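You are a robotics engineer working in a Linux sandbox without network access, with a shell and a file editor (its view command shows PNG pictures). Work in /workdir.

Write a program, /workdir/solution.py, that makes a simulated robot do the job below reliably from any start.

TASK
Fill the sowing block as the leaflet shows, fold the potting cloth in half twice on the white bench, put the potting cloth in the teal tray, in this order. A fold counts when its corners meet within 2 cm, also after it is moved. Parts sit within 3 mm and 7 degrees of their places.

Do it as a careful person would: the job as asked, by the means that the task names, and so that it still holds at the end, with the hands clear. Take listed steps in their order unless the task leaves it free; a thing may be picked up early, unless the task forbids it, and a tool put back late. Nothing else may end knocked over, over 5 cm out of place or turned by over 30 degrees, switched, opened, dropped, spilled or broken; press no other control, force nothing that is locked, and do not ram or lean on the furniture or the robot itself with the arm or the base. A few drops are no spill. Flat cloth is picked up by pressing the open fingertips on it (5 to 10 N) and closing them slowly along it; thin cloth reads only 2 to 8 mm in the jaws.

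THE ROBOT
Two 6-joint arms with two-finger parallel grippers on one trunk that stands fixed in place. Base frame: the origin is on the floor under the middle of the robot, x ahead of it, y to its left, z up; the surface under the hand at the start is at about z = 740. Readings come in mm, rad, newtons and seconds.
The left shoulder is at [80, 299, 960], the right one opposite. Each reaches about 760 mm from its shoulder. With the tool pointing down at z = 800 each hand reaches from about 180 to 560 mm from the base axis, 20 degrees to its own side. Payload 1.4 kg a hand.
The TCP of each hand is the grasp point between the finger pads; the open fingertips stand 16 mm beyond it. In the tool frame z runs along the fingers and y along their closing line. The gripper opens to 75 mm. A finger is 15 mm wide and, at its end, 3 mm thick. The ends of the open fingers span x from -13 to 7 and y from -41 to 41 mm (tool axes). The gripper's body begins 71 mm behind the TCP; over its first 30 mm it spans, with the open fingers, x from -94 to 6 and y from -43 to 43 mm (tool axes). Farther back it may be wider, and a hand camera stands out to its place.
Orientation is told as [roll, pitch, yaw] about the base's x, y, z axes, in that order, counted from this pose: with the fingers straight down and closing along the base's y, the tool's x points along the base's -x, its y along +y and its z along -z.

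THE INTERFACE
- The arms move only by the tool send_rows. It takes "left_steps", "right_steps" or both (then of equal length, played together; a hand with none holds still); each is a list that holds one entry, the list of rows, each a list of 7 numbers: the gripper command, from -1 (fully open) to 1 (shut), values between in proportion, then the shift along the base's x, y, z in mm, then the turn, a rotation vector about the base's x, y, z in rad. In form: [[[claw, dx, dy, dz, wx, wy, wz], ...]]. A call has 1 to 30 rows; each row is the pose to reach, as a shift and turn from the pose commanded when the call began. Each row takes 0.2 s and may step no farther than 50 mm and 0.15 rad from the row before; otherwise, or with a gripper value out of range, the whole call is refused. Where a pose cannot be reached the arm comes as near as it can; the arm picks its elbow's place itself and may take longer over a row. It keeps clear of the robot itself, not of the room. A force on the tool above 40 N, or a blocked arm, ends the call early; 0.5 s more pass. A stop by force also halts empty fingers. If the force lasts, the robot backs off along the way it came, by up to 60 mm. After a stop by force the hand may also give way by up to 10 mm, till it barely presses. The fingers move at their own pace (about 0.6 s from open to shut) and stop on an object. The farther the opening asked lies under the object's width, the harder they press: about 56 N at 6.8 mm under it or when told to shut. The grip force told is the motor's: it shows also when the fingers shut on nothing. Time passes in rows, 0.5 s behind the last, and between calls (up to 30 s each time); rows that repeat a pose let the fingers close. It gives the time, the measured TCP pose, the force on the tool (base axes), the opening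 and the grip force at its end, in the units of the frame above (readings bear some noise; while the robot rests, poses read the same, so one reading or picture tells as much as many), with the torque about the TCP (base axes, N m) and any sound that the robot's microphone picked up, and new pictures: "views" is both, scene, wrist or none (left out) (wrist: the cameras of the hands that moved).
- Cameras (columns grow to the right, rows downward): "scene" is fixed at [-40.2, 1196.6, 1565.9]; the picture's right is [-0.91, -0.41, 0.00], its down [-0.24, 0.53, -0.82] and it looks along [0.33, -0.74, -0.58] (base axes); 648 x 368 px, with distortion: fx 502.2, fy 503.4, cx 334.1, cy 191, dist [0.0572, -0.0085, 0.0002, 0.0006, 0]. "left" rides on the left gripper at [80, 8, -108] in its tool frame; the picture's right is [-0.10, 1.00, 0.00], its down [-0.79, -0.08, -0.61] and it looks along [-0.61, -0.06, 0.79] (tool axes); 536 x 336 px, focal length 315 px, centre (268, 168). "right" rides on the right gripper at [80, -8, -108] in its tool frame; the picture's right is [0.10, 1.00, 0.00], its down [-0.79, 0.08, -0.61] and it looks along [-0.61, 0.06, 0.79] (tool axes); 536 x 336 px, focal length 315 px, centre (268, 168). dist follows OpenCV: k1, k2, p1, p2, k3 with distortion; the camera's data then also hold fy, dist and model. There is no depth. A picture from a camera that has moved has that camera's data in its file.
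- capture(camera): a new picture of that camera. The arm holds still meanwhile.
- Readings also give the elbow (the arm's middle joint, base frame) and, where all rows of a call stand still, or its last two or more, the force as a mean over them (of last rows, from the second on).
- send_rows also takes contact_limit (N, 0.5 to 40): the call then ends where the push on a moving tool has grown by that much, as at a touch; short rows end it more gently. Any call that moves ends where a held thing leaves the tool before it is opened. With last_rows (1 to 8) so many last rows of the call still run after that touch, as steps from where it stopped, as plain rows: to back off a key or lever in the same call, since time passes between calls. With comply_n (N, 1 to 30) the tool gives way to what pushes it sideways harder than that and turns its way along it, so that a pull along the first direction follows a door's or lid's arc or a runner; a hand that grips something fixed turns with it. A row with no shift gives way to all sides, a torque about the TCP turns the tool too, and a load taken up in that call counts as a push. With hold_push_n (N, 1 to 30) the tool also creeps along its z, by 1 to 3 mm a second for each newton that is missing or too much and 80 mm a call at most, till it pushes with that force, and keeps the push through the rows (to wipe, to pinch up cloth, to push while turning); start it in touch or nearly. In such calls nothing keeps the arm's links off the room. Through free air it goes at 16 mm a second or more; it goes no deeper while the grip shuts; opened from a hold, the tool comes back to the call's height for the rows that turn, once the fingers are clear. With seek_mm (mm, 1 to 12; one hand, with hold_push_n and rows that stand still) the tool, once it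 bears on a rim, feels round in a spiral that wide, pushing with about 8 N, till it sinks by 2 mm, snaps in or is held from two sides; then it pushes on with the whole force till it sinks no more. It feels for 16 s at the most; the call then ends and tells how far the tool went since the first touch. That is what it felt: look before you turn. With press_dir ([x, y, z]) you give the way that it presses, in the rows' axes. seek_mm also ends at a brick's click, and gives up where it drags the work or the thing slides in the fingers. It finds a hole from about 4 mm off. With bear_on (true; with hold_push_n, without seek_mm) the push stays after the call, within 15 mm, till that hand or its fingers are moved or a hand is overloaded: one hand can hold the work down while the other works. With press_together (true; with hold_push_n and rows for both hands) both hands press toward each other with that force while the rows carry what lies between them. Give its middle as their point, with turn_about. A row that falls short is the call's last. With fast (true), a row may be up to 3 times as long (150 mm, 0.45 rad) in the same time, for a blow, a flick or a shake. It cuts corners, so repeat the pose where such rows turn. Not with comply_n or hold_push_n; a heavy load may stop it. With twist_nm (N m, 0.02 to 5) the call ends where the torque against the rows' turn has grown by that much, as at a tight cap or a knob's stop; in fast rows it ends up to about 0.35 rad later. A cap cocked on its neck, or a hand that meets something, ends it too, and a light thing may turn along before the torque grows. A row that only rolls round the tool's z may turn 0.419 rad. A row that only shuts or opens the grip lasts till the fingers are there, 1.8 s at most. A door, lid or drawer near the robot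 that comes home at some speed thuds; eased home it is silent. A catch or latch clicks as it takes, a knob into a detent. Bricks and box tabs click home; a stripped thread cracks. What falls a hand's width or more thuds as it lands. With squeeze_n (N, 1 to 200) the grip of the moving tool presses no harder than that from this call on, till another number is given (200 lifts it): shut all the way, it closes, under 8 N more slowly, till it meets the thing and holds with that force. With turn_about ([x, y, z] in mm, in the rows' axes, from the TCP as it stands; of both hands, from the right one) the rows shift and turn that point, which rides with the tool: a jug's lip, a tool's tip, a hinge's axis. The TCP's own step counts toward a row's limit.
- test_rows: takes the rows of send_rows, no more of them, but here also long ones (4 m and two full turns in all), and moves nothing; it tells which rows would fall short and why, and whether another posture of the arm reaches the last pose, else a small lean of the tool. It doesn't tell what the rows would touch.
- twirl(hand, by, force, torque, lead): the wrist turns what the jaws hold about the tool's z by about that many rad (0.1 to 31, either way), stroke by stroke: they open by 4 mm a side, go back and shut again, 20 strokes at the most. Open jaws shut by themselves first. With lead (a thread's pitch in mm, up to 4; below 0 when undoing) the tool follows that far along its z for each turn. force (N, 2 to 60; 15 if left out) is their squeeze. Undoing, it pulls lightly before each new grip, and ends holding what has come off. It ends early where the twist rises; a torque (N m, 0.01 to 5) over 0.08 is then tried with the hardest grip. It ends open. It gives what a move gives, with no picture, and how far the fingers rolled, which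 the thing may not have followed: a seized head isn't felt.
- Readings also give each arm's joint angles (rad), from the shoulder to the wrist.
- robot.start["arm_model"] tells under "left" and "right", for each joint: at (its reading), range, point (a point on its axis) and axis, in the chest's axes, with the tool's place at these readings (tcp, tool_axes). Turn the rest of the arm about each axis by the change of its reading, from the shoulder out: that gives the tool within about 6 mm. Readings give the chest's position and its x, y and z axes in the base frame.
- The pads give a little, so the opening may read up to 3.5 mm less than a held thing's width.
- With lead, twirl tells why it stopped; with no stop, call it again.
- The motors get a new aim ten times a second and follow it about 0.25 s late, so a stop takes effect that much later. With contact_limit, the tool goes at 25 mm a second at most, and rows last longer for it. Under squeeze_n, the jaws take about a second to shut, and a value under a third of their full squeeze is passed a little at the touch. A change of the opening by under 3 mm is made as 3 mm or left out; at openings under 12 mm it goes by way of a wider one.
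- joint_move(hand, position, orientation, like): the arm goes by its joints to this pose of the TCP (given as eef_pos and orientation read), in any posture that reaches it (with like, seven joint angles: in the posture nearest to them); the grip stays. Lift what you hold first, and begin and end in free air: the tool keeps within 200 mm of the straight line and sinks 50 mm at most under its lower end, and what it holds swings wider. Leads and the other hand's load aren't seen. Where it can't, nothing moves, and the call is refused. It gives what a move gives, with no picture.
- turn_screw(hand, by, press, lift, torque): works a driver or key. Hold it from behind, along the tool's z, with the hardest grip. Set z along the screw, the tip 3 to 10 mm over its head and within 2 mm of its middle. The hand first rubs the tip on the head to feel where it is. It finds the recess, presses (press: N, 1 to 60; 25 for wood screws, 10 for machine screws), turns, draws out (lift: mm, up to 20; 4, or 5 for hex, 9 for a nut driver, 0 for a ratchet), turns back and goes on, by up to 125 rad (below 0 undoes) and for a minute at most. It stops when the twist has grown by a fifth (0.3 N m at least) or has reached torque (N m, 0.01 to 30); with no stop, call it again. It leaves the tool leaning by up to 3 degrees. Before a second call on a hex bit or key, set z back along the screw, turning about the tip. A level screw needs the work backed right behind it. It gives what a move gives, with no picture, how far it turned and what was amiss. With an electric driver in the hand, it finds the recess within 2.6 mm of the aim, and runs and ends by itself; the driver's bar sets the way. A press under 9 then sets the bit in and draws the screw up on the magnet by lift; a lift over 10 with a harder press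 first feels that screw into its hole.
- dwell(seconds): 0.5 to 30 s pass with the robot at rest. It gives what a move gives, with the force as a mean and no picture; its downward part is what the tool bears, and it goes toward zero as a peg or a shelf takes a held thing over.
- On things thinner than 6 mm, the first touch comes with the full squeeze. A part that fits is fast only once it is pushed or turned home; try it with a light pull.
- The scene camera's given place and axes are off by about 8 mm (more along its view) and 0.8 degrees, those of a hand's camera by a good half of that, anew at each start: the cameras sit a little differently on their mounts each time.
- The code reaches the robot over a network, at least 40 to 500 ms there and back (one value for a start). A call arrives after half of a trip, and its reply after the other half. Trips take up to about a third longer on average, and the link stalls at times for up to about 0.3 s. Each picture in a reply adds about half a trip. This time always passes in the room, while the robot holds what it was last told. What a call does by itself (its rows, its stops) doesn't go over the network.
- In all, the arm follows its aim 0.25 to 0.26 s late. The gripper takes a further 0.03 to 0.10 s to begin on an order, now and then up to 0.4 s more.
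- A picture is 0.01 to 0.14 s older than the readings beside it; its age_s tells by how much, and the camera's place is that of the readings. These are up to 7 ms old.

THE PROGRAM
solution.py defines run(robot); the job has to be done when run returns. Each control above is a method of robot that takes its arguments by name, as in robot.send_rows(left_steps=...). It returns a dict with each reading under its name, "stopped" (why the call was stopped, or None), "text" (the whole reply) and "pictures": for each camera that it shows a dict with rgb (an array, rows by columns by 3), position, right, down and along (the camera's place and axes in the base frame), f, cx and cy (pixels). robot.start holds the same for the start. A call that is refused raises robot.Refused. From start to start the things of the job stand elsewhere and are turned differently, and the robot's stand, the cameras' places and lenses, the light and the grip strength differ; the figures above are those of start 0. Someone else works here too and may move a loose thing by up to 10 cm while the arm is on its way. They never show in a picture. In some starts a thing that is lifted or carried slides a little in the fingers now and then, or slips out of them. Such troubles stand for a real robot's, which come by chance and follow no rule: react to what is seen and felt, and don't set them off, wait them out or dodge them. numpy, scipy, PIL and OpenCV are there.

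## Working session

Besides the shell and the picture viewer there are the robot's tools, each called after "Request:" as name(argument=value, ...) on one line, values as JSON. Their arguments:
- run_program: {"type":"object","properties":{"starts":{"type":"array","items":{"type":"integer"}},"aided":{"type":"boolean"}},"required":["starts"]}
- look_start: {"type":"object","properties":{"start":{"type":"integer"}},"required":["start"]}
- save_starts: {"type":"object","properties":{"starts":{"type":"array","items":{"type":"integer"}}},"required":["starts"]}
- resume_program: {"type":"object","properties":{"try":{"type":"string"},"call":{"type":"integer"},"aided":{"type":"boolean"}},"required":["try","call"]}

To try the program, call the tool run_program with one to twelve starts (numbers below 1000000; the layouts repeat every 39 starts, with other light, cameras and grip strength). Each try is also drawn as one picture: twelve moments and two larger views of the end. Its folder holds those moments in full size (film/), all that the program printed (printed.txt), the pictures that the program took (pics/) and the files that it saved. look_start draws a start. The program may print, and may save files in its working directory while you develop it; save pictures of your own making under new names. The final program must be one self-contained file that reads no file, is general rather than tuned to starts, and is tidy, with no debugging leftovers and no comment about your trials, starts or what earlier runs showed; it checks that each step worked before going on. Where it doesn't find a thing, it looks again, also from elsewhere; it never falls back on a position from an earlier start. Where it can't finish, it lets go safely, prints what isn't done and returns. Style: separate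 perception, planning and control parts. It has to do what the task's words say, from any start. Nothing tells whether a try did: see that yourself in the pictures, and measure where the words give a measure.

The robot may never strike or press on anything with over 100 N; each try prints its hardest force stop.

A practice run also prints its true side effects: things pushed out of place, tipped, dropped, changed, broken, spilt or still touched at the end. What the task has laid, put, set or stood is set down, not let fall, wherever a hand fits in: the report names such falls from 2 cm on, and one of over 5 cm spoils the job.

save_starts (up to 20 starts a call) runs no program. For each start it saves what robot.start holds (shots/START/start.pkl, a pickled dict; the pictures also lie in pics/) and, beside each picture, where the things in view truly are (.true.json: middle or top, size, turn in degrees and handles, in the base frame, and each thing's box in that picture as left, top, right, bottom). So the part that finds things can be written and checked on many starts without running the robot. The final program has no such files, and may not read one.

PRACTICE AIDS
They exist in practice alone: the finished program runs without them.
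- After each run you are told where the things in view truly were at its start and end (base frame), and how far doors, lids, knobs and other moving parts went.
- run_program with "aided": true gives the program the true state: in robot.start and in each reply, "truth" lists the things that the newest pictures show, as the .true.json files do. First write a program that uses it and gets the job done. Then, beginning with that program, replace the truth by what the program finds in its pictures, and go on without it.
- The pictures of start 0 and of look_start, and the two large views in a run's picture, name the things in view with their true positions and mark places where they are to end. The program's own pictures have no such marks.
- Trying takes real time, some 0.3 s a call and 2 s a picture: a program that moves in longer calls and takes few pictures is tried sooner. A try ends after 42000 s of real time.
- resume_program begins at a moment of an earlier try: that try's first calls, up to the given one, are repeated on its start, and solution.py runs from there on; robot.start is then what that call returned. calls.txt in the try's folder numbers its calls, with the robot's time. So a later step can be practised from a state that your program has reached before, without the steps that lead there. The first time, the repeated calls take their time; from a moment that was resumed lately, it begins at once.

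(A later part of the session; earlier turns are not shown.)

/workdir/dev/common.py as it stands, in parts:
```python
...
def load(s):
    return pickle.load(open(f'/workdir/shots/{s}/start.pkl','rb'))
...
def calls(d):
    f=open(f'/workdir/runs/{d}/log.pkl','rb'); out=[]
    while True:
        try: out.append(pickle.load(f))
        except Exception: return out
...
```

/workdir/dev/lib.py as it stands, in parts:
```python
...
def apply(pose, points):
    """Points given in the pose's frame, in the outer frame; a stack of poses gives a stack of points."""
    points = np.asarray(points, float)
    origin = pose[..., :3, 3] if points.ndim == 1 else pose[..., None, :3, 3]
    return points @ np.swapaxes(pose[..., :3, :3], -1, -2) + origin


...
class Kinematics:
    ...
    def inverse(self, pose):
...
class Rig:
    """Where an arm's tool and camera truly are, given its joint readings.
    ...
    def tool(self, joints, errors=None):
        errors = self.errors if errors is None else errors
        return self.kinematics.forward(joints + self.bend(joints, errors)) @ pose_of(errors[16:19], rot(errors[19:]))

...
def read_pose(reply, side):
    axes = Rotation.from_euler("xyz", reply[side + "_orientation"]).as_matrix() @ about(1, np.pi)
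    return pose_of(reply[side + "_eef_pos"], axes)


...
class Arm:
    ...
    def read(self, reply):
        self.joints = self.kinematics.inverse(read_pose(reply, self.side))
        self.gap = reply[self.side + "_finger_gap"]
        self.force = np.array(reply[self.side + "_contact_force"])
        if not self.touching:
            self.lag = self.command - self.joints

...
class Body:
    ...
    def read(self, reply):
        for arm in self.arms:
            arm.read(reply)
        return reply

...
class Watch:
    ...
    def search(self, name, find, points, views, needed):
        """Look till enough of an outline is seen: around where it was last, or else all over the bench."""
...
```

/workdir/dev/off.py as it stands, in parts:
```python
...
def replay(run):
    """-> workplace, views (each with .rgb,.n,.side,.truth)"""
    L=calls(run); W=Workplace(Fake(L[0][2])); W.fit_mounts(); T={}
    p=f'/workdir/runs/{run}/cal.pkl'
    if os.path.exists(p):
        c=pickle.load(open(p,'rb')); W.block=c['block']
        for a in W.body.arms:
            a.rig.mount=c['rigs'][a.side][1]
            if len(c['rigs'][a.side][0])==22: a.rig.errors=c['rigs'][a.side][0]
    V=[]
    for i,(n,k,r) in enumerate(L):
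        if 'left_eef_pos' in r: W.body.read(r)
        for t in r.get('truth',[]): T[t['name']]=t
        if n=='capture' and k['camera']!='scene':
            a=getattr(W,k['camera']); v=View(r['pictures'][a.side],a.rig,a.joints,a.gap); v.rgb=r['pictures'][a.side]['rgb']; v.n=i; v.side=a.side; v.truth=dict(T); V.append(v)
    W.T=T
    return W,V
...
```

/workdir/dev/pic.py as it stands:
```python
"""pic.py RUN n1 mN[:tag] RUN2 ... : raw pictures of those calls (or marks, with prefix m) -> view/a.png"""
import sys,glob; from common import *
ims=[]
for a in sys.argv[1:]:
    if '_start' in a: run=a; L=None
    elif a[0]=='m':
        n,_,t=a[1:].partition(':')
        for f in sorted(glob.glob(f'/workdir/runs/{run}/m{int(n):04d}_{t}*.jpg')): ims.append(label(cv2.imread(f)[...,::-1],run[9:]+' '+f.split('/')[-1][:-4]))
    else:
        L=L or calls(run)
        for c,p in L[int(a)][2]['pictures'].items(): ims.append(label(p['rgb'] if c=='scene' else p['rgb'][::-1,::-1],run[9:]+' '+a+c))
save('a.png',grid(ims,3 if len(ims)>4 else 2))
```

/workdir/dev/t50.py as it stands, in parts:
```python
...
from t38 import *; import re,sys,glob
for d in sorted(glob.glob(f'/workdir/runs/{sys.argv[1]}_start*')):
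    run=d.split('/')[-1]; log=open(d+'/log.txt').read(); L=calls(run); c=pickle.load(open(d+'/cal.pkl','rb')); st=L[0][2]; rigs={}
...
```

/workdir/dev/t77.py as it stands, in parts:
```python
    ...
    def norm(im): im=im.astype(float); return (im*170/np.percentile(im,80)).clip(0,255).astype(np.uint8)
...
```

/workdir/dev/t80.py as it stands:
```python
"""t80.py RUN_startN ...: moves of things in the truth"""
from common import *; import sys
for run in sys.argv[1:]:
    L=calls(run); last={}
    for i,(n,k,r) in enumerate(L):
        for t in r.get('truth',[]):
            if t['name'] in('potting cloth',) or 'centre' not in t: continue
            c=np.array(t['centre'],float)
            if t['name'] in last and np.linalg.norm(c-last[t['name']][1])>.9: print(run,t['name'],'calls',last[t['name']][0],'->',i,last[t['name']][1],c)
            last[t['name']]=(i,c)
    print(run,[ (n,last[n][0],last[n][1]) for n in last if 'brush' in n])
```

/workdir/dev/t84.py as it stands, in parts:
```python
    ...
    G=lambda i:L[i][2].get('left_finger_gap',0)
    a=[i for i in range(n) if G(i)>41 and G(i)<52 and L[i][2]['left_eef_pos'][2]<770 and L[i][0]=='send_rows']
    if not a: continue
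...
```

```bash
cd /workdir; grep -vE "settle" runs/095_start41/log.txt | sed -n '58,132p' | cut -c1-150; python3 dev/t80.py 095_start41 2>&1 | cut -c1-200 | head -30; grep -h TROUBLE runs/095_start{75,82,85,88}/log.txt
```

```text
[152 403s]   down 6 0 [0.3  0.39 1.14] [ 0.1 -0.2  0.1]
[153 405s]   down -3 0.0 [0.3  0.66 3.66] [1.3 0.6 1.5]
[157 410s]   refit yellow seed tube [-0.73  1.35  0.37  0.45 -0.03 -0.  ] 0.55 0.68 84
[159 414s] take red seed tube [461.12 259.86 789.28] yaw -86 slant 30 room 25 gap 42.4
[162 422s]   refit red seed tube [-0.6  -1.37 -0.01 -0.52 -0.07  0.  ] 0.7 0.68 119
[166 429s]   refit red seed tube [ 0.66  0.57  0.27 -0.35 -0.29  0.  ] 0.68 0.62 117
[168 434s]   gap 23.2 held [23.41  0.   41.85]
[171 440s]   held [-0.01 -0.04 -0.12  0.02 -0.01 -0.01] 0.74 23.2
[171 440s]   slid? [-0.86 -0.05  6.77  0.05  9.57 -0.04] 0.63 
[172 440s] put red seed tube True [628.73 436.94 797.84] yaw -6 slant 30 room 11
[175 448s]   held [ 0.75  0.41 -1.07 -0.03 -0.01  0.01] 0.68 23.2
[175 448s]   slid? [ 3.94  0.39 -5.21  0.04 15.31 -0.03] 0.93 SLID
[175 448s]   block [ 1.15 -0.42 -0.9  -0.07 -0.04  0.16] 0.84 448
[179 457s]   held [-0.95 -0.32  1.4  -0.07  0.    0.07] 0.56 23.2
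[179 457s]   slid? [-0.8  -0.28  1.29 -0.08  0.21  0.08] 0.56 
[179 457s]   block [-2.11  0.28 -0.7   0.02  0.11 -0.15] 0.66 116
[182 464s]   down 6 0 [3.54 0.96 8.66] [ 0.3 -0.1  2.9]
[183 467s]   down 6 2.5 [1.42 1.24 3.53] [ 0.4 -0.6  0.6]
[184 469s]   down -3 0.0 [ 1.31  1.43 10.32] [-2.4 -0.2  3.8]
[185 473s] TROUBLE the red seed tube does not go into its hole
[187 474s]   held [-0.61  0.04  1.   -0.03 -0.    0.03] 0.43 23.1
[187 474s]   slid? [-4.71 -0.38 14.54  0.09  0.38 -0.09] 0.57 
[188 474s] put red seed tube True [627.76 436.81 795.17] yaw -6 slant 46 room 11
[191 481s]   held [-0.33 -0.3   0.88 -0.07 -0.    0.07] 0.66 23.1
[191 481s]   slid? [-0.34 -0.22  0.85 -0.1  -0.37  0.1 ] 0.64 
[191 481s]   block [ 3.94  0.25 -0.16  0.08  0.04 -0.33] 0.87 471
[195 490s]   held [ 0.06 -0.14  0.5  -0.06 -0.    0.06] 0.38 23.1
[195 490s]   slid? [-0.1  -0.15  0.67 -0.06 -0.13  0.06] 0.34 
[195 490s]   block [-2.26  0.19 -0.94  0.06  0.11 -0.26] 0.75 117
[196 494s]   down 6 0 [1.48 1.14 9.04] [-1.8 -0.3  3.9]
[197 497s]   down 6 2.5 [2.28 1.82 9.29] [-0.6 -0.1  3.6]
[198 501s]   down 6 5 [1.75 2.53 2.36] [ 1.5 -0.7  1.5]
[199 503s]   down -3 0.0 [ 2.68  2.   10.43] [-1.8 -0.1  5. ]
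[200 506s] TROUBLE the red seed tube does not go into its hole
[202 508s]   held [-0.32 -0.02  0.87 -0.03 -0.    0.03] 0.41 23.1
[202 508s]   slid? [-2.9  -0.42 12.21  0.04  4.07 -0.04] 0.44 
[203 508s] put red seed tube True [630.49 436.97 795.17] yaw 63 slant 46 room 9
[206 515s]   held [ 0.27 -0.    0.4  -0.06 -0.    0.06] 0.57 23.1
[206 515s]   slid? [ 0.88  0.    0.33 -0.05  4.26  0.05] 0.52 
[206 515s]   block [ 3.02  1.82 -0.49 -0.1   0.03 -0.36] 0.79 412
[210 524s]   held [ 0.24 -0.59  2.75  0.03  0.   -0.03] 0.56 23.1
[210 524s]   slid? [-3.   -0.54 12.15  0.05 -1.44 -0.05] 0.56 
[210 524s]   block [-0.47 -1.12  0.07 -0.04 -0.07  0.51] 0.69 81
[217 538s]   down 6 0 [1.14 1.63 6.87] [-5.7 -1.2  3.5]
[218 540s]   down -3 0.0 [ 1.04  2.43 16.02] [ 2.2 -1.8  4.3]
[219 543s] TROUBLE the red seed tube does not go into its hole
[221 545s]   held [-0.19  0.1   0.71 -0.07 -0.    0.07] 0.41 23.1
[221 545s]   slid? [-3.91 -0.43 13.62  0.04  0.28 -0.04] 0.47 
[222 545s] put red seed tube True [632.76 437.75 795.17] yaw -6 slant 46 room 11
[225 552s]   held [ 0.2  -0.2   0.31 -0.08 -0.    0.08] 0.66 23.1
[225 552s]   slid? [ 0.2  -0.34  0.32 -0.04  0.07  0.04] 0.64 
[225 552s]   block [ 1.16  1.75 -0.21  0.03  0.04 -0.37] 0.89 480
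[229 561s]   held [-0.02 -0.59  0.56  0.04  0.   -0.04] 0.48 23.1
[229 561s]   slid? [-0.23 -0.56  1.1   0.04 -0.09 -0.04] 0.48 
[229 561s]   block [-1.83 -1.83 -0.71 -0.    0.11 -0.15] 0.66 123
[232 569s]   down 6 0 [2.39 0.73 9.45] [-1.4 -0.1  5.2]
[233 572s]   down 6 2.5 [3.1  0.85 9.93] [-0.8 -0.3  3.4]
[234 576s]   down 6 5 [ 4.77  3.14 10.82] [4.6 1.7 1.7]
[235 579s] TROUBLE the red seed tube does not go into its hole
[237 580s]   held [-0.22 -0.61  0.93  0.04  0.   -0.05] 0.53 23.1
[237 580s]   slid? [ 0.1  -0.58  2.03  0.02  5.35 -0.02] 0.5 
[238 580s] put red seed tube True [633.02 437.41 795.66] yaw 63 slant 46 room 9
[241 587s]   held [ 0.34 -0.07  0.56 -0.05 -0.    0.05] 0.57 23.1
[241 587s]   slid? [ 0.77 -0.11  1.45 -0.08  4.01  0.09] 0.5 
[241 587s]   block [ 2.37  2.58 -0.42 -0.04  0.01 -0.71] 0.84 431
[245 597s]   held [-0.02 -0.59  3.15 -0.   -0.    0.  ] 0.56 23.1
[245 597s]   slid? [-2.51 -0.54 11.69  0.05 -0.48 -0.05] 0.5 
[245 597s]   block [-0.11 -0.65 -0.15 -0.07 -0.03  0.38] 0.64 83
[249 606s]   down 6 0 [1.85 0.77 1.56] [-7.1 -0.3  1.8]
[250 608s]   down -3 0.0 [2.49 0.96 7.87] [0.4 0.4 4.2]
[254 612s]   refit red seed tube [ 0.41 -1.1  -0.09  0.92  0.11 -0.  ] 0.42 0.64 78
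[256 617s] take purple seed tube [424.84 319.12 789.97] yaw 3 slant 30 room 38 gap 42.4
[259 623s]   refit purple seed tube [ 0.83 -0.86  0.03  0.25 -0.49  0.  ] 0.61 0.61 116
[263 630s]   refit purple seed tube [-0.85  1.14  0.14  0.45 -0.5   0.  ] 0.6 0.6 115
[265 636s]   gap 23.4 held [24.13  0.   42.99]
095_start41 blue seed tube calls 105 -> 106 [480. 395. 769.] [443. 387. 880.]
095_start41 blue seed tube calls 106 -> 107 [443. 387. 880.] [444. 387. 880.]
095_start41 blue seed tube calls 109 -> 110 [444. 387. 880.] [529. 297. 917.]
095_start41 blue seed tube calls 110 -> 111 [529. 297. 917.] [529. 297. 918.]
095_start41 blue seed tube calls 112 -> 113 [529. 297. 918.] [603. 335. 881.]
095_start41 blue seed tube calls 113 -> 114 [603. 335. 881.] [633. 335. 805.]
095_start41 blue seed tube calls 117 -> 118 [633. 335. 805.] [632. 336. 805.]
095_start41 blue seed tube calls 118 -> 119 [632. 336. 805.] [633. 336. 786.]
095_start41 blue seed tube calls 119 -> 120 [633. 336. 786.] [633. 336. 779.]
095_start41 yellow seed tube calls 134 -> 135 [381. 247. 769.] [381. 248. 769.]
095_start41 yellow seed tube calls 135 -> 136 [381. 248. 769.] [344. 254. 882.]
095_start41 yellow seed tube calls 136 -> 137 [344. 254. 882.] [345. 254. 883.]
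095_start41 yellow seed tube calls 139 -> 140 [345. 254. 883.] [528. 365. 874.]
095_start41 yellow seed tube calls 142 -> 143 [528. 365. 874.] [606. 386. 877.]
095_start41 yellow seed tube calls 143 -> 144 [606. 386. 877.] [634. 389. 807.]
095_start41 yellow seed tube calls 146 -> 147 [634. 389. 807.] [630. 388. 796.]
095_start41 yellow seed tube calls 147 -> 148 [630. 388. 796.] [632. 387. 802.]
095_start41 yellow seed tube calls 148 -> 149 [632. 387. 802.] [633. 387. 806.]
095_start41 yellow seed tube calls 149 -> 150 [633. 387. 806.] [631. 386. 802.]
095_start41 yellow seed tube calls 151 -> 152 [631. 386. 802.] [632. 386. 786.]
095_start41 yellow seed tube calls 152 -> 153 [632. 386. 786.] [632. 387. 779.]
095_start41 red seed tube calls 167 -> 168 [461. 261. 769.] [460. 261. 769.]
095_start41 red seed tube calls 168 -> 169 [460. 261. 769.] [458. 296. 882.]
095_start41 red seed tube calls 171 -> 172 [458. 296. 882.] [459. 296. 882.]
095_start41 red seed tube calls 172 -> 173 [459. 296. 882.] [528. 299. 880.]
095_start41 red seed tube calls 175 -> 176 [528. 299. 880.] [599. 441. 876.]
095_start41 red seed tube calls 176 -> 177 [599. 441. 876.] [628. 437. 804.]
095_start41 red seed tube calls 179 -> 180 [628. 437. 804.] [627. 438. 803.]
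095_start41 red seed tube calls 180 -> 181 [627. 438. 803.] [625. 438. 801.]
095_start41 sowing block calls 181 -> 182 [602. 335. 754.] [604. 336. 754.]
[279 513s] TROUBLE the soil tamper is not where it was
[353 670s] TROUBLE the leaf brush is not where it was
[135 271s] TROUBLE the blue seed tube does not go into its hole
[247 538s] TROUBLE the green seed tube does not go into its hole
```

```bash
cd /workdir/dev; cat > t97.py <<'E'
from rect import *
run=sys.argv[1].replace('_','_start'); L=calls(run); cal=pickle.load(open(f'/workdir/runs/{run}/cal.pkl','rb')); rig=Rig(L[0][2],'left'); rig.errors,rig.mount=cal['rigs']['left']
for i in map(int,sys.argv[3:]):
    r=next(x[2] for x in L[i::-1] if 'left_eef_pos' in x[2]); T=rig.tool(rig.kinematics.inverse(read_pose(r,'left')))
    t=[x for x in L[i][2].get('truth',[]) if x['name']==sys.argv[2]]
    if t: print(i,apply(np.linalg.inv(T),t[0]['centre']).round(1),'slant',round(np.degrees(np.arccos(-T[2,2]))),{k:v for k,v in t[0].items() if k not in('name',)})
E
python3 t97.py 095_41 "red seed tube" 168 171 175 179 184 187 195 210 250 254 | cut -c1-260; cat ../src/25_seeparts.py | sed -n '/def fit_held/,$p'; python3 pic.py 095_start41 m171:held m175:held m179:held m187:held m195:held m210:held
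```

```text
168 [10.6 -0.3 15.2] slant 30 {'centre': [460.0, 261.0, 769.0], 'size': [24.0, 24.0, 58.0], 'yaw': 18.0, 'tilt': 0, 'foot_top_z': [740.0, 798.0]}
171 [ 9.1 -0.3 16. ] slant 30 {'centre': [458.0, 296.0, 882.0], 'size': [24.0, 24.0, 58.0], 'yaw': 18.0, 'tilt': 0, 'foot_top_z': [853.0, 911.0]}
175 [ 9.1  1.4 14.6] slant 9 {'centre': [528.0, 299.0, 880.0], 'size': [24.0, 24.0, 58.0], 'yaw': 103.0, 'tilt': 22, 'foot_top_z': [847.0, 912.0]}
179 [ 8.8  0.8 15. ] slant 46 {'centre': [628.0, 437.0, 804.0], 'size': [24.0, 24.0, 58.0], 'yaw': 97.0, 'tilt': 16, 'foot_top_z': [772.0, 836.0]}
184 [ 8.1  0.6 14.7] slant 46 {'centre': [625.0, 439.0, 786.0], 'size': [24.0, 24.0, 58.0], 'yaw': 97.0, 'tilt': 16, 'foot_top_z': [754.0, 818.0]}
187 [ 9.  -1.  15.7] slant 45 {'centre': [596.0, 440.0, 878.0], 'size': [24.0, 24.0, 58.0], 'yaw': 97.0, 'tilt': 15, 'foot_top_z': [846.0, 910.0]}
195 [ 8.6  1.6 15.3] slant 45 {'centre': [626.0, 438.0, 804.0], 'size': [24.0, 24.0, 58.0], 'yaw': 97.0, 'tilt': 15, 'foot_top_z': [772.0, 836.0]}
210 [ 9.1 -1.2 14.4] slant 46 {'centre': [635.0, 437.0, 802.0], 'size': [24.0, 24.0, 58.0], 'yaw': 167.0, 'tilt': 14, 'foot_top_z': [770.0, 833.0]}
250 [ 8.2  0.8 14.4] slant 46 {'centre': [634.0, 434.0, 786.0], 'size': [24.0, 24.0, 58.0], 'yaw': 166.0, 'tilt': 14, 'foot_top_z': [754.0, 817.0]}
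254 [20.3 -1.1 38.2] slant 45 {'centre': [637.0, 439.0, 779.0], 'size': [24.0, 24.0, 58.0], 'yaw': 161.0, 'tilt': 0, 'foot_top_z': [750.0, 808.0]}
def fit_held(view, usable, part, gripped):
    """The part's pose in the tool frame. It may have slid from the pose it was gripped in, or clearly swung."""
    axes, sights = view.tool[:3, :3], [(view, usable)]

    def snapped(swing, span, step):
        offsets = np.arange(-span, span + 0.1, step)
        guess = view.tool @ pose_of([0, 0, 0], about(1, swing)) @ gripped
        return snap(view, usable, part.outline, guess, grid_of(offsets, [-0.4, 0, 0.4], offsets) @ axes.T)

    def aligned(guess, swing):
        return align(sights, part.outline, guess, spread_of([0.7, 0.5, 0.7], [0.4 * DEG, swing, 0.4 * DEG], axes), (2, 1.5))

    fit = aligned(snapped(0, 5, 0.4)[0], 0.1 * DEG)
    say('  held',twist_between(gripped,np.linalg.inv(view.tool)@fit.pose)/[1,1,1,DEG,DEG,DEG],round(fit.support,2),view.gap)  # DEV
    if fit.support < 0.75:
        guess = max((snapped(swing, 16, 0.8) for swing in np.arange(-30, 31, 5) * DEG), key=lambda found: found[1])[0]
        slid = aligned(snap(view, usable, part.outline, guess, level_shifts(0.9, 0.3)[:, [0, 2, 1]] @ axes.T)[0], 3 * DEG)
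        say('  slid?',twist_between(gripped,np.linalg.inv(view.tool)@slid.pose)/[1,1,1,DEG,DEG,DEG],round(slid.support,2),'SLID'*int(slid.support>max(fit.support+.2,.66)))  # DEV
        if slid.support > max(fit.support + 0.2, 0.66):
            fit = slid
    mark(view,'held',part.outline,fit.pose)  # DEV
    return np.linalg.inv(view.tool) @ fit.pose if fit.support > 0.45 else gripped
```

View /workdir/view/a.png

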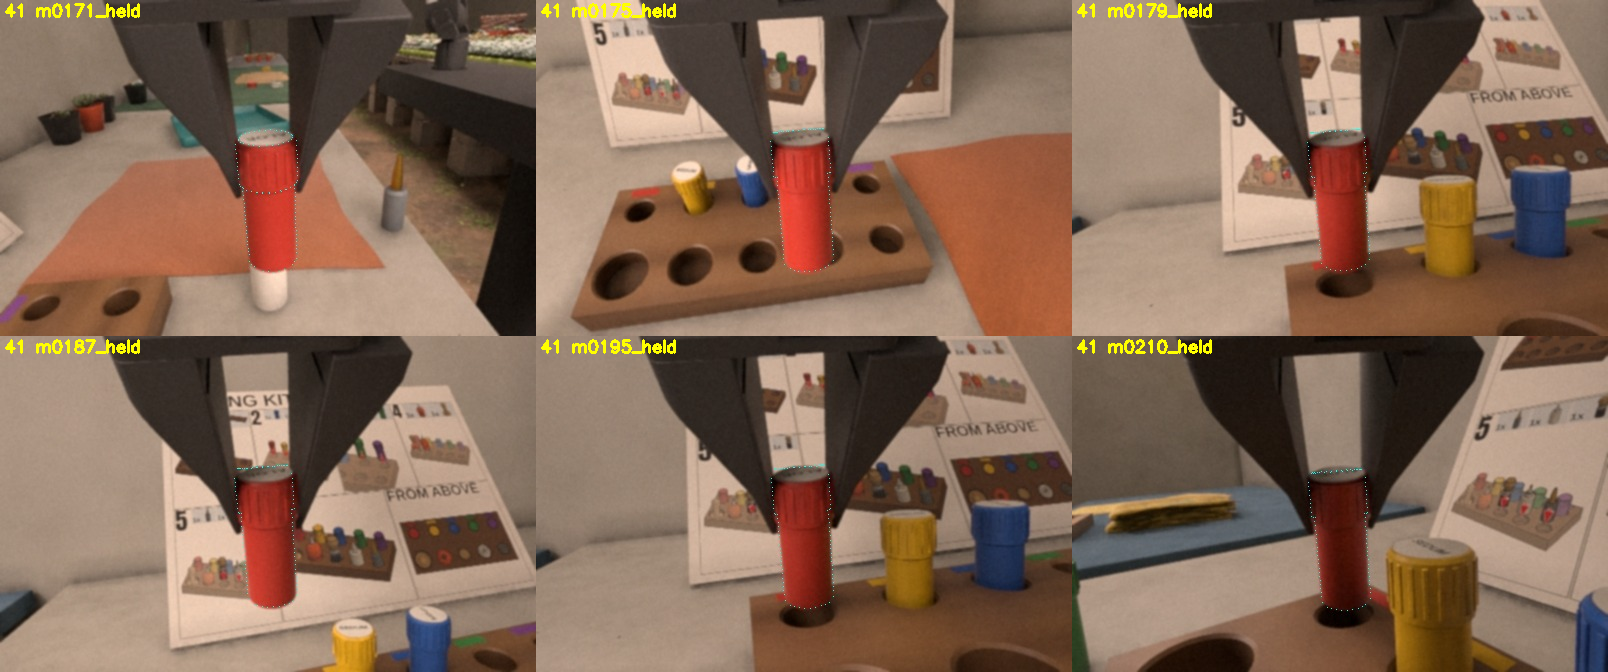

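```bash
cd /workdir; grep -B1 -H "SLID" runs/*/log.txt | grep -v "^--" | sed -E 's/runs.//; s/.log.txt[-:]/ /; s/ +/ /g' | cut -c1-120 | head -50; echo; cat runs/0{22,68,84,95}_*/log.txt | grep -c " held \[.*\] 0"; grep -h "slid?" runs/0{68,84,95}_*/log.txt | wc -l
```

```text
020_start12 [77 128s] put blue seed tube True [702.3 323.21 800.16] yaw 12 slant 45 room 23
020_start12 [80 131s] held [-0.22 -0.2 0.25 0.05 0.03 -0.05] 0.62 [ 0.64 -0.82 4.66] 0.84 SLID 23.1
020_start12 [132 207s] gap 23.1 held [35.71 0.13 35.32]
020_start12 [135 211s] held [ 0.72 -0.03 -1.5 0.05 -0.03 -0.05] 0.61 [ 0.9 -2.21 -1.06] 0.8 SLID 23.1
020_start12 [170 254s] put red seed tube True [675.37 423.15 800.1 ] yaw 1 slant 40 room 11
020_start12 [173 257s] held [-1.66 -0.14 -0.82 -0.04 0.11 0.03] 0.75 [-1.62 0.17 2.39] 0.94 SLID 23.3
020_start12 [231 332s] put purple seed tube True [736.79 225.71 799.61] yaw -6 slant 55 room 24
020_start12 [234 336s] held [-0.25 0.2 -1.11 0.03 -0.02 -0.04] 0.65 [ 1.35 -4.51 4.15] 0.84 SLID 23.1
020_start12 [329 456s] put soil tamper True [618.03 404.1 809.31] yaw 31 slant 30 room 12
020_start12 [332 459s] held [-2.37 -0.24 -0.97 -0.02 -0.02 0.01] 0.82 [-2.79 -1.59 -2.5 ] 0.99 SLID 21.6
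020_start12 [358 492s] gap 22.5 held [27.23 0.16 34.01]
020_start12 [361 497s] held [ 0.12 -1.05 -0.11 -0.42 -0.02 0.35] 0.34 [-0.71 -0.34 -2.57] 0.73 SLID 22.5
020_start16 [407 654s] put green seed tube True [520.24 185.22 798.51] yaw -114 slant 0 room 21
020_start16 [410 658s] held [-1.2 0.24 -1.58 -0.13 0.17 -0. ] 0.61 [-0.15 -3.95 -0.15] 0.79 SLID 23.2
020_start23 [288 437s] gap 22.0 held [37.48 0.11 45.68]
020_start23 [291 441s] held [ 1.18 -0.23 -0.77 0.01 -0.08 -0.01] 0.7 [ 0.91 -1.24 -4.32] 0.9 SLID 22.0
020_start23 [295 445s] held [ 0.06 -0.05 0.69 -0.04 0.07 0.03] 0.87 [0.18 0.12 2.53] 0.94 22.0
020_start23 [299 451s] held [-0.17 -0.02 -0.13 -0.04 0.03 0.03] 0.76 [ 0.13 -0.08 1.63] 0.93 SLID 22.0
020_start23 [318 475s] gap 21.2 held [36.57 0. 44.94]
020_start23 [321 479s] held [ 0.92 -0.05 -1.96 -0.05 -0.08 0.04] 0.7 [ 1.09 -2.66 -1.7 ] 0.95 SLID 21.2
020_start23 [398 581s] gap 28.1 held [14.07 -0.43 39.69]
020_start23 [401 586s] held [-0.26 -0.11 -0.96 -0.05 0.01 0.02] 0.73 [ 0.92 -2.45 3.71] 0.88 SLID 28.1
020_start30 [110 192s] block [ 1.03 -0.25 -0.99 0.06 -0.04 -0.2 ] 0.92 487
020_start30 [114 198s] held [-0.15 0.25 -1.39 0.03 0.19 -0.01] 0.59 [ 0.62 -2.77 0.94] 0.77 SLID 23.0
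020_start30 [133 227s] gap 23.2 held [16.68 0.97 46.89]
020_start30 [136 231s] held [-0.65 -0.35 -0.21 0.02 -0.03 -0.01] 0.56 [-0.69 -4.49 -0.83] 0.88 SLID 23.2
020_start30 [196 315s] put green seed tube True [573.51 193.07 797.66] yaw -2 slant 20 room 12
020_start30 [199 320s] held [-1.09 0.1 -1.67 -0.13 0.06 0.05] 0.65 [-0.7 -2.99 -0.66] 0.83 SLID 23.0
020_start30 [255 398s] block [ 1.62 0.83 -0.84 -0. -0.09 0.2 ] 0.86 262
020_start30 [259 404s] held [-0.76 -0.47 -1.88 0.08 0.11 -0.01] 0.6 [-0.26 -4.06 -1.27] 0.75 SLID 21.8
020_start30 [338 519s] put leaf brush True [511.95 239.86 789.36] yaw -78 slant 5 room 11
020_start30 [341 523s] held [-1.09 0.28 -1.47 0.09 0.07 -0.01] 0.56 [-1.55 -1.84 -0.96] 0.71 SLID 24.7
020_start36 [137 273s] block [ 0.18 -2.34 -0.59 0. -0.07 -0.12] 0.86 437
020_start36 [141 281s] held [-0.95 0.46 -0.11 0.03 -0.01 -0.01] 0.32 [-1.67 -1.89 0.68] 0.64 SLID 23.4
020_start36 [162 320s] put purple seed tube True [568.81 168.7 798.99] yaw -14 slant 20 room 20
020_start36 [165 327s] held [-1.36 0.36 -1.25 -0.05 0.04 0.02] 0.63 [-0.98 -2.59 -0.75] 0.79 SLID 23.4
021_start23 [261 398s] held [-0.48 0.55 0.19 -0.14 -0.01 0.12] 0.66 22.0
021_start23 [261 398s] slid? [-0.63 0.72 0.02 -0.24 -2.55 0.19] 0.88 SLID
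021_start4 [1338 3252s] held [ 0.67 -0.04 3.95 0.03 0. -0.01] 0.52 22.9
021_start4 [1338 3252s] slid? [-3.43 -0.1 5.91 0.01 -5.91 -0.01] 0.79 SLID
068_start17 [398 677s] held [ 0.37 0.29 -0.42 -0.03 -0.01 0.02] 0.52 24.9
068_start17 [398 677s] slid? [-0.53 -0.53 4.56 -0.22 4.64 0.14] 0.75 SLID
068_start8 [436 717s] held [ 1.1 -0.03 2.97 -0.04 -0.01 0.03] 0.53 24.6
068_start8 [436 717s] slid? [-0.32 -0.71 8.92 -0.18 5. 0.12] 0.76 SLID
084_start41 [341 737s] held [ 0.09 0.19 0.14 0.07 -0. -0.02] 0.65 22.6
084_start41 [341 737s] slid? [-0.14 0.07 2.14 -0.09 3.83 0.03] 0.91 SLID
084_start41 [404 856s] held [-0.03 0.25 0.41 -0.13 -0.01 0.06] 0.55 24.5
084_start41 [404 856s] slid? [-1.26 -0.47 6.29 -0.23 5.31 0.12] 0.79 SLID
084_start41 [434 914s] held [-0.95 -0.15 0.62 -0. -0. 0. ] 0.55 24.5
084_start41 [434 914s] slid? [ 0.87 0.59 -6.84 -0.01 -5.7 0.01] 0.87 SLID

1634
422
```

```bash
cd /workdir/dev; cat > t98.py <<'E'
"""true slides of held parts"""
from rect import *
for d in sorted(glob.glob(f'/workdir/runs/{sys.argv[1]}_start*')):
    run=d.split('/')[-1]; L=calls(run); cal=pickle.load(open(d+'/cal.pkl','rb')); rig=Rig(L[0][2],'left'); rig.errors,rig.mount=cal['rigs']['left']; name=None; first=None; S=[]
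    for l in open(d+'/log.txt'):
        m=re.match(r'\[(\d+) \d+s\] +(take|gap|held) (.*)',l)
        if not m: continue
        if m[2]=='take': name=m[3].split(' [')[0]; first=None; continue
        i=int(m[1]); r=next(x[2] for x in L[i::-1] if 'left_eef_pos' in x[2]); T=rig.tool(rig.kinematics.inverse(read_pose(r,'left')))
        t=[x for x in L[i][2].get('truth',[]) if x['name']==name]
        if not t: continue
        c=apply(np.linalg.inv(T),t[0]['centre'])
        if first is None: first=c; continue
        s=float(m[3].split()[-2]); S.append(s)
        if np.linalg.norm((c-first)[[0,2]])>4.5: print(run[4:],i,name,(c-first).round(0),'tilt',t[0]['tilt'],re.sub(' +',' ',m[3]))
    print(run[4:],'supports',np.percentile(S,[0,10,50]).round(2))
E
python3 t98.py 095 | cut -c1-150
```

```text
start41 supports [0.38 0.53 0.68]
start66 supports [0.64 0.66 0.78]
start68 supports [0.59 0.73 0.83]
start73 supports [0.67 0.76 0.86]
start74 supports [0.68 0.7  0.78]
start75 supports [0.56 0.69 0.8 ]
start76 supports [0.68 0.74 0.87]
start77 supports [0.53 0.64 0.76]
start82 supports [0.46 0.6  0.74]
start84 supports [0.56 0.7  0.8 ]
start85 supports [0.62 0.69 0.82]
start88 supports [0.55 0.61 0.76]
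```

```bash
cd /workdir; python3 - <<'E'
import re,glob,numpy as np
out=[]
for d in sorted(glob.glob('runs/06[678]_*')+glob.glob('runs/084_*')+glob.glob('runs/095_*')):
    log=open(d+'/log.txt').read(); last=None; sl=None
    for l in log.split('\n'):
        m=re.search(r'slide (\d) (\S+) \[(.*?)\] \[(.*?)\]',l)
        if m: sl=m
        m=re.search(r'SHOT (\w+) \d+ (\S+ \S+ \S+ \S+)',l)
        if m: prev,last=last,np.array([c.split(',') for c in m[2].split()],float)
        m=re.search(r'RESULT S slid (\d+)',l)
        if m:
            v=np.array(sl[4].split(),float); dl=np.linalg.norm(last[0]-last[1])-np.linalg.norm(prev[0]-prev[1]); dt=np.linalg.norm(last[3]-last[2])-np.linalg.norm(prev[3]-prev[2])
            out.append((v[4],f"{d[5:8]}/{d.split('start')[1]} a{sl[1]} {v[3]:.0f},{v[4]:.0f},{v[5]:.0f} dl{dl:.0f},{dt:.0f} s{m[1]}"))
print(' ; '.join(t for k,t in sorted(out)))
E
```

```text
084/63 a0 15,-130,-87 dl-23,-24 s7 ; 084/67 a0 15,-130,-87 dl-27,-28 s8 ; 084/65 a0 -0,-129,-86 dl-7,-7 s6 ; 095/66 a0 16,-127,-82 dl-25,-31 s9 ; 068/20 a1 -4,-116,66 dl-8,-4 s19 ; 068/9 a1 4,-114,62 dl-11,-11 s7 ; 068/0 a1 -5,-113,60 dl-13,-16 s8 ; 066/12 a1 -20,-98,-29 dl1,0 s7 ; 066/2 a1 -20,-98,-27 dl-2,-2 s7 ; 067/12 a1 -22,-98,-27 dl-5,-6 s7 ; 066/23 a1 -25,-95,-22 dl-2,-1 s8 ; 068/19 a1 -27,-95,-19 dl-1,-2 s7 ; 068/3 a1 -27,-95,-19 dl-1,-1 s7 ; 066/13 a1 -33,-94,-9 dl-1,-1 s7 ; 084/71 a1 -30,-94,-13 dl-0,-2 s7 ; 095/76 a1 -29,-94,-16 dl-1,-1 s7 ; 067/13 a1 -27,-93,-18 dl-1,-2 s7 ; 068/1 a1 -39,-93,-0 dl-3,-5 s6 ; 095/85 a1 -25,-92,-21 dl-1,-1 s6 ; 068/18 a1 -39,-90,0 dl-13,-11 s10 ; 095/74 a1 -26,-90,-19 dl0,0 s6 ; 084/70 a1 -26,-89,-20 dl-1,-0 s8 ; 095/82 a1 -25,-88,-18 dl-1,-1 s8 ; 068/17 a1 -36,-84,-6 dl0,1 s7 ; 095/68 a1 -29,-81,-16 dl-0,0 s9 ; 084/72 a1 -36,-77,-5 dl-0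,-1 s6 ; 095/41 a1 -32,-77,-12 dl-0,0 s7 ; 066/94 a1 -39,-76,0 dl-1,1 s8 ; 068/8 a1 -33,-76,-10 dl0,0 s7 ; 084/64 a1 -39,-74,0 dl-0,0 s7 ; 068/15 a1 -39,-72,-0 dl-1,1 s10 ; 068/21 a1 -31,-72,-12 dl0,0 s7 ; 067/211 a1 -39,-70,0 dl-1,-1 s7 ; 066/16 a1 -39,-69,0 dl0,-1 s7 ; 067/55 a1 -39,-69,0 dl-2,-0 s7 ; 066/55 a1 -39,-67,-0 dl-1,0 s10 ; 067/133 a1 -39,-67,0 dl-0,0 s8 ; 067/16 a1 -39,-67,0 dl-0,-0 s7 ; 067/12 a1 15,-66,38 dl0,1 s6 ; 066/172 a1 -39,-65,0 dl-0,-0 s7 ; 067/23 a1 -36,-65,-6 dl5,5 s5 ; 067/172 a1 -39,-63,0 dl-1,-1 s7 ; 067/94 a1 -39,-63,0 dl-1,-3 s7 ; 066/133 a1 -39,-62,-0 dl-0,-1 s7 ; 066/211 a1 -39,-62,0 dl-2,-0 s8 ; 095/77 a1 -39,-62,-0 dl0,-0 s24 ; 067/250 a1 -39,-59,0 dl-0,-2 s9 ; 067/11 a1 -36,-57,-5 dl1,0 s7 ; 068/5 a1 -39,-56,0 dl-0,-1 s7 ; 084/61 a1 -39,-53,-0 dl-1,0 s7 ; 095/75 a1 -39,-50,-0 dl-0,-0 s8 ; 067/2 a1 -39,-41,-1 dl0,-0 s9 ; 066/11 a1 -39,-38,0 dl-0,-1 s7 ; 095/84 a1 -26,-35,-7 dl-0,-1 s7 ; 095/73 a1 -39,-34,0 dl0,-0 s7 ; 095/88 a1 -39,-34,-0 dl-0,-1 s8 ; 068/20 a1 -17,-6,-15 dl2,1 s18 ; 068/20 a1 -16,-5,-15 dl-1,0 s19 ; 068/20 a1 -18,-5,-15 dl0,-0 s18 ; 068/20 a1 -12,-4,-15 dl0,0 s18 ; 068/20 a1 -14,-4,-15 dl1,0 s18 ; 068/20 a1 -17,-4,-15 dl0,0 s18 ; 068/20 a1 -20,-4,-15 dl0,-0 s18 ; 068/20 a1 -36,-1,5 dl3,2 s19 ; 068/9 a1 -39,1,0 dl5,5 s7 ; 095/66 a1 -39,1,-0 dl6,7 s9 ; 084/63 a1 -38,3,-1 dl5,5 s8 ; 084/67 a1 -36,5,5 dl8,9 s8 ; 068/0 a1 -39,7,0 dl2,3 s7 ; 068/18 a1 -39,75,-0 dl-4,-9 s11 ; 066/250 a1 -39,93,0 dl1,-0 s7 ; 095/84 a0 16,126,-100 dl-1,0 s7 ; 068/5 a1 15,132,-89 dl2,1 s7
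```

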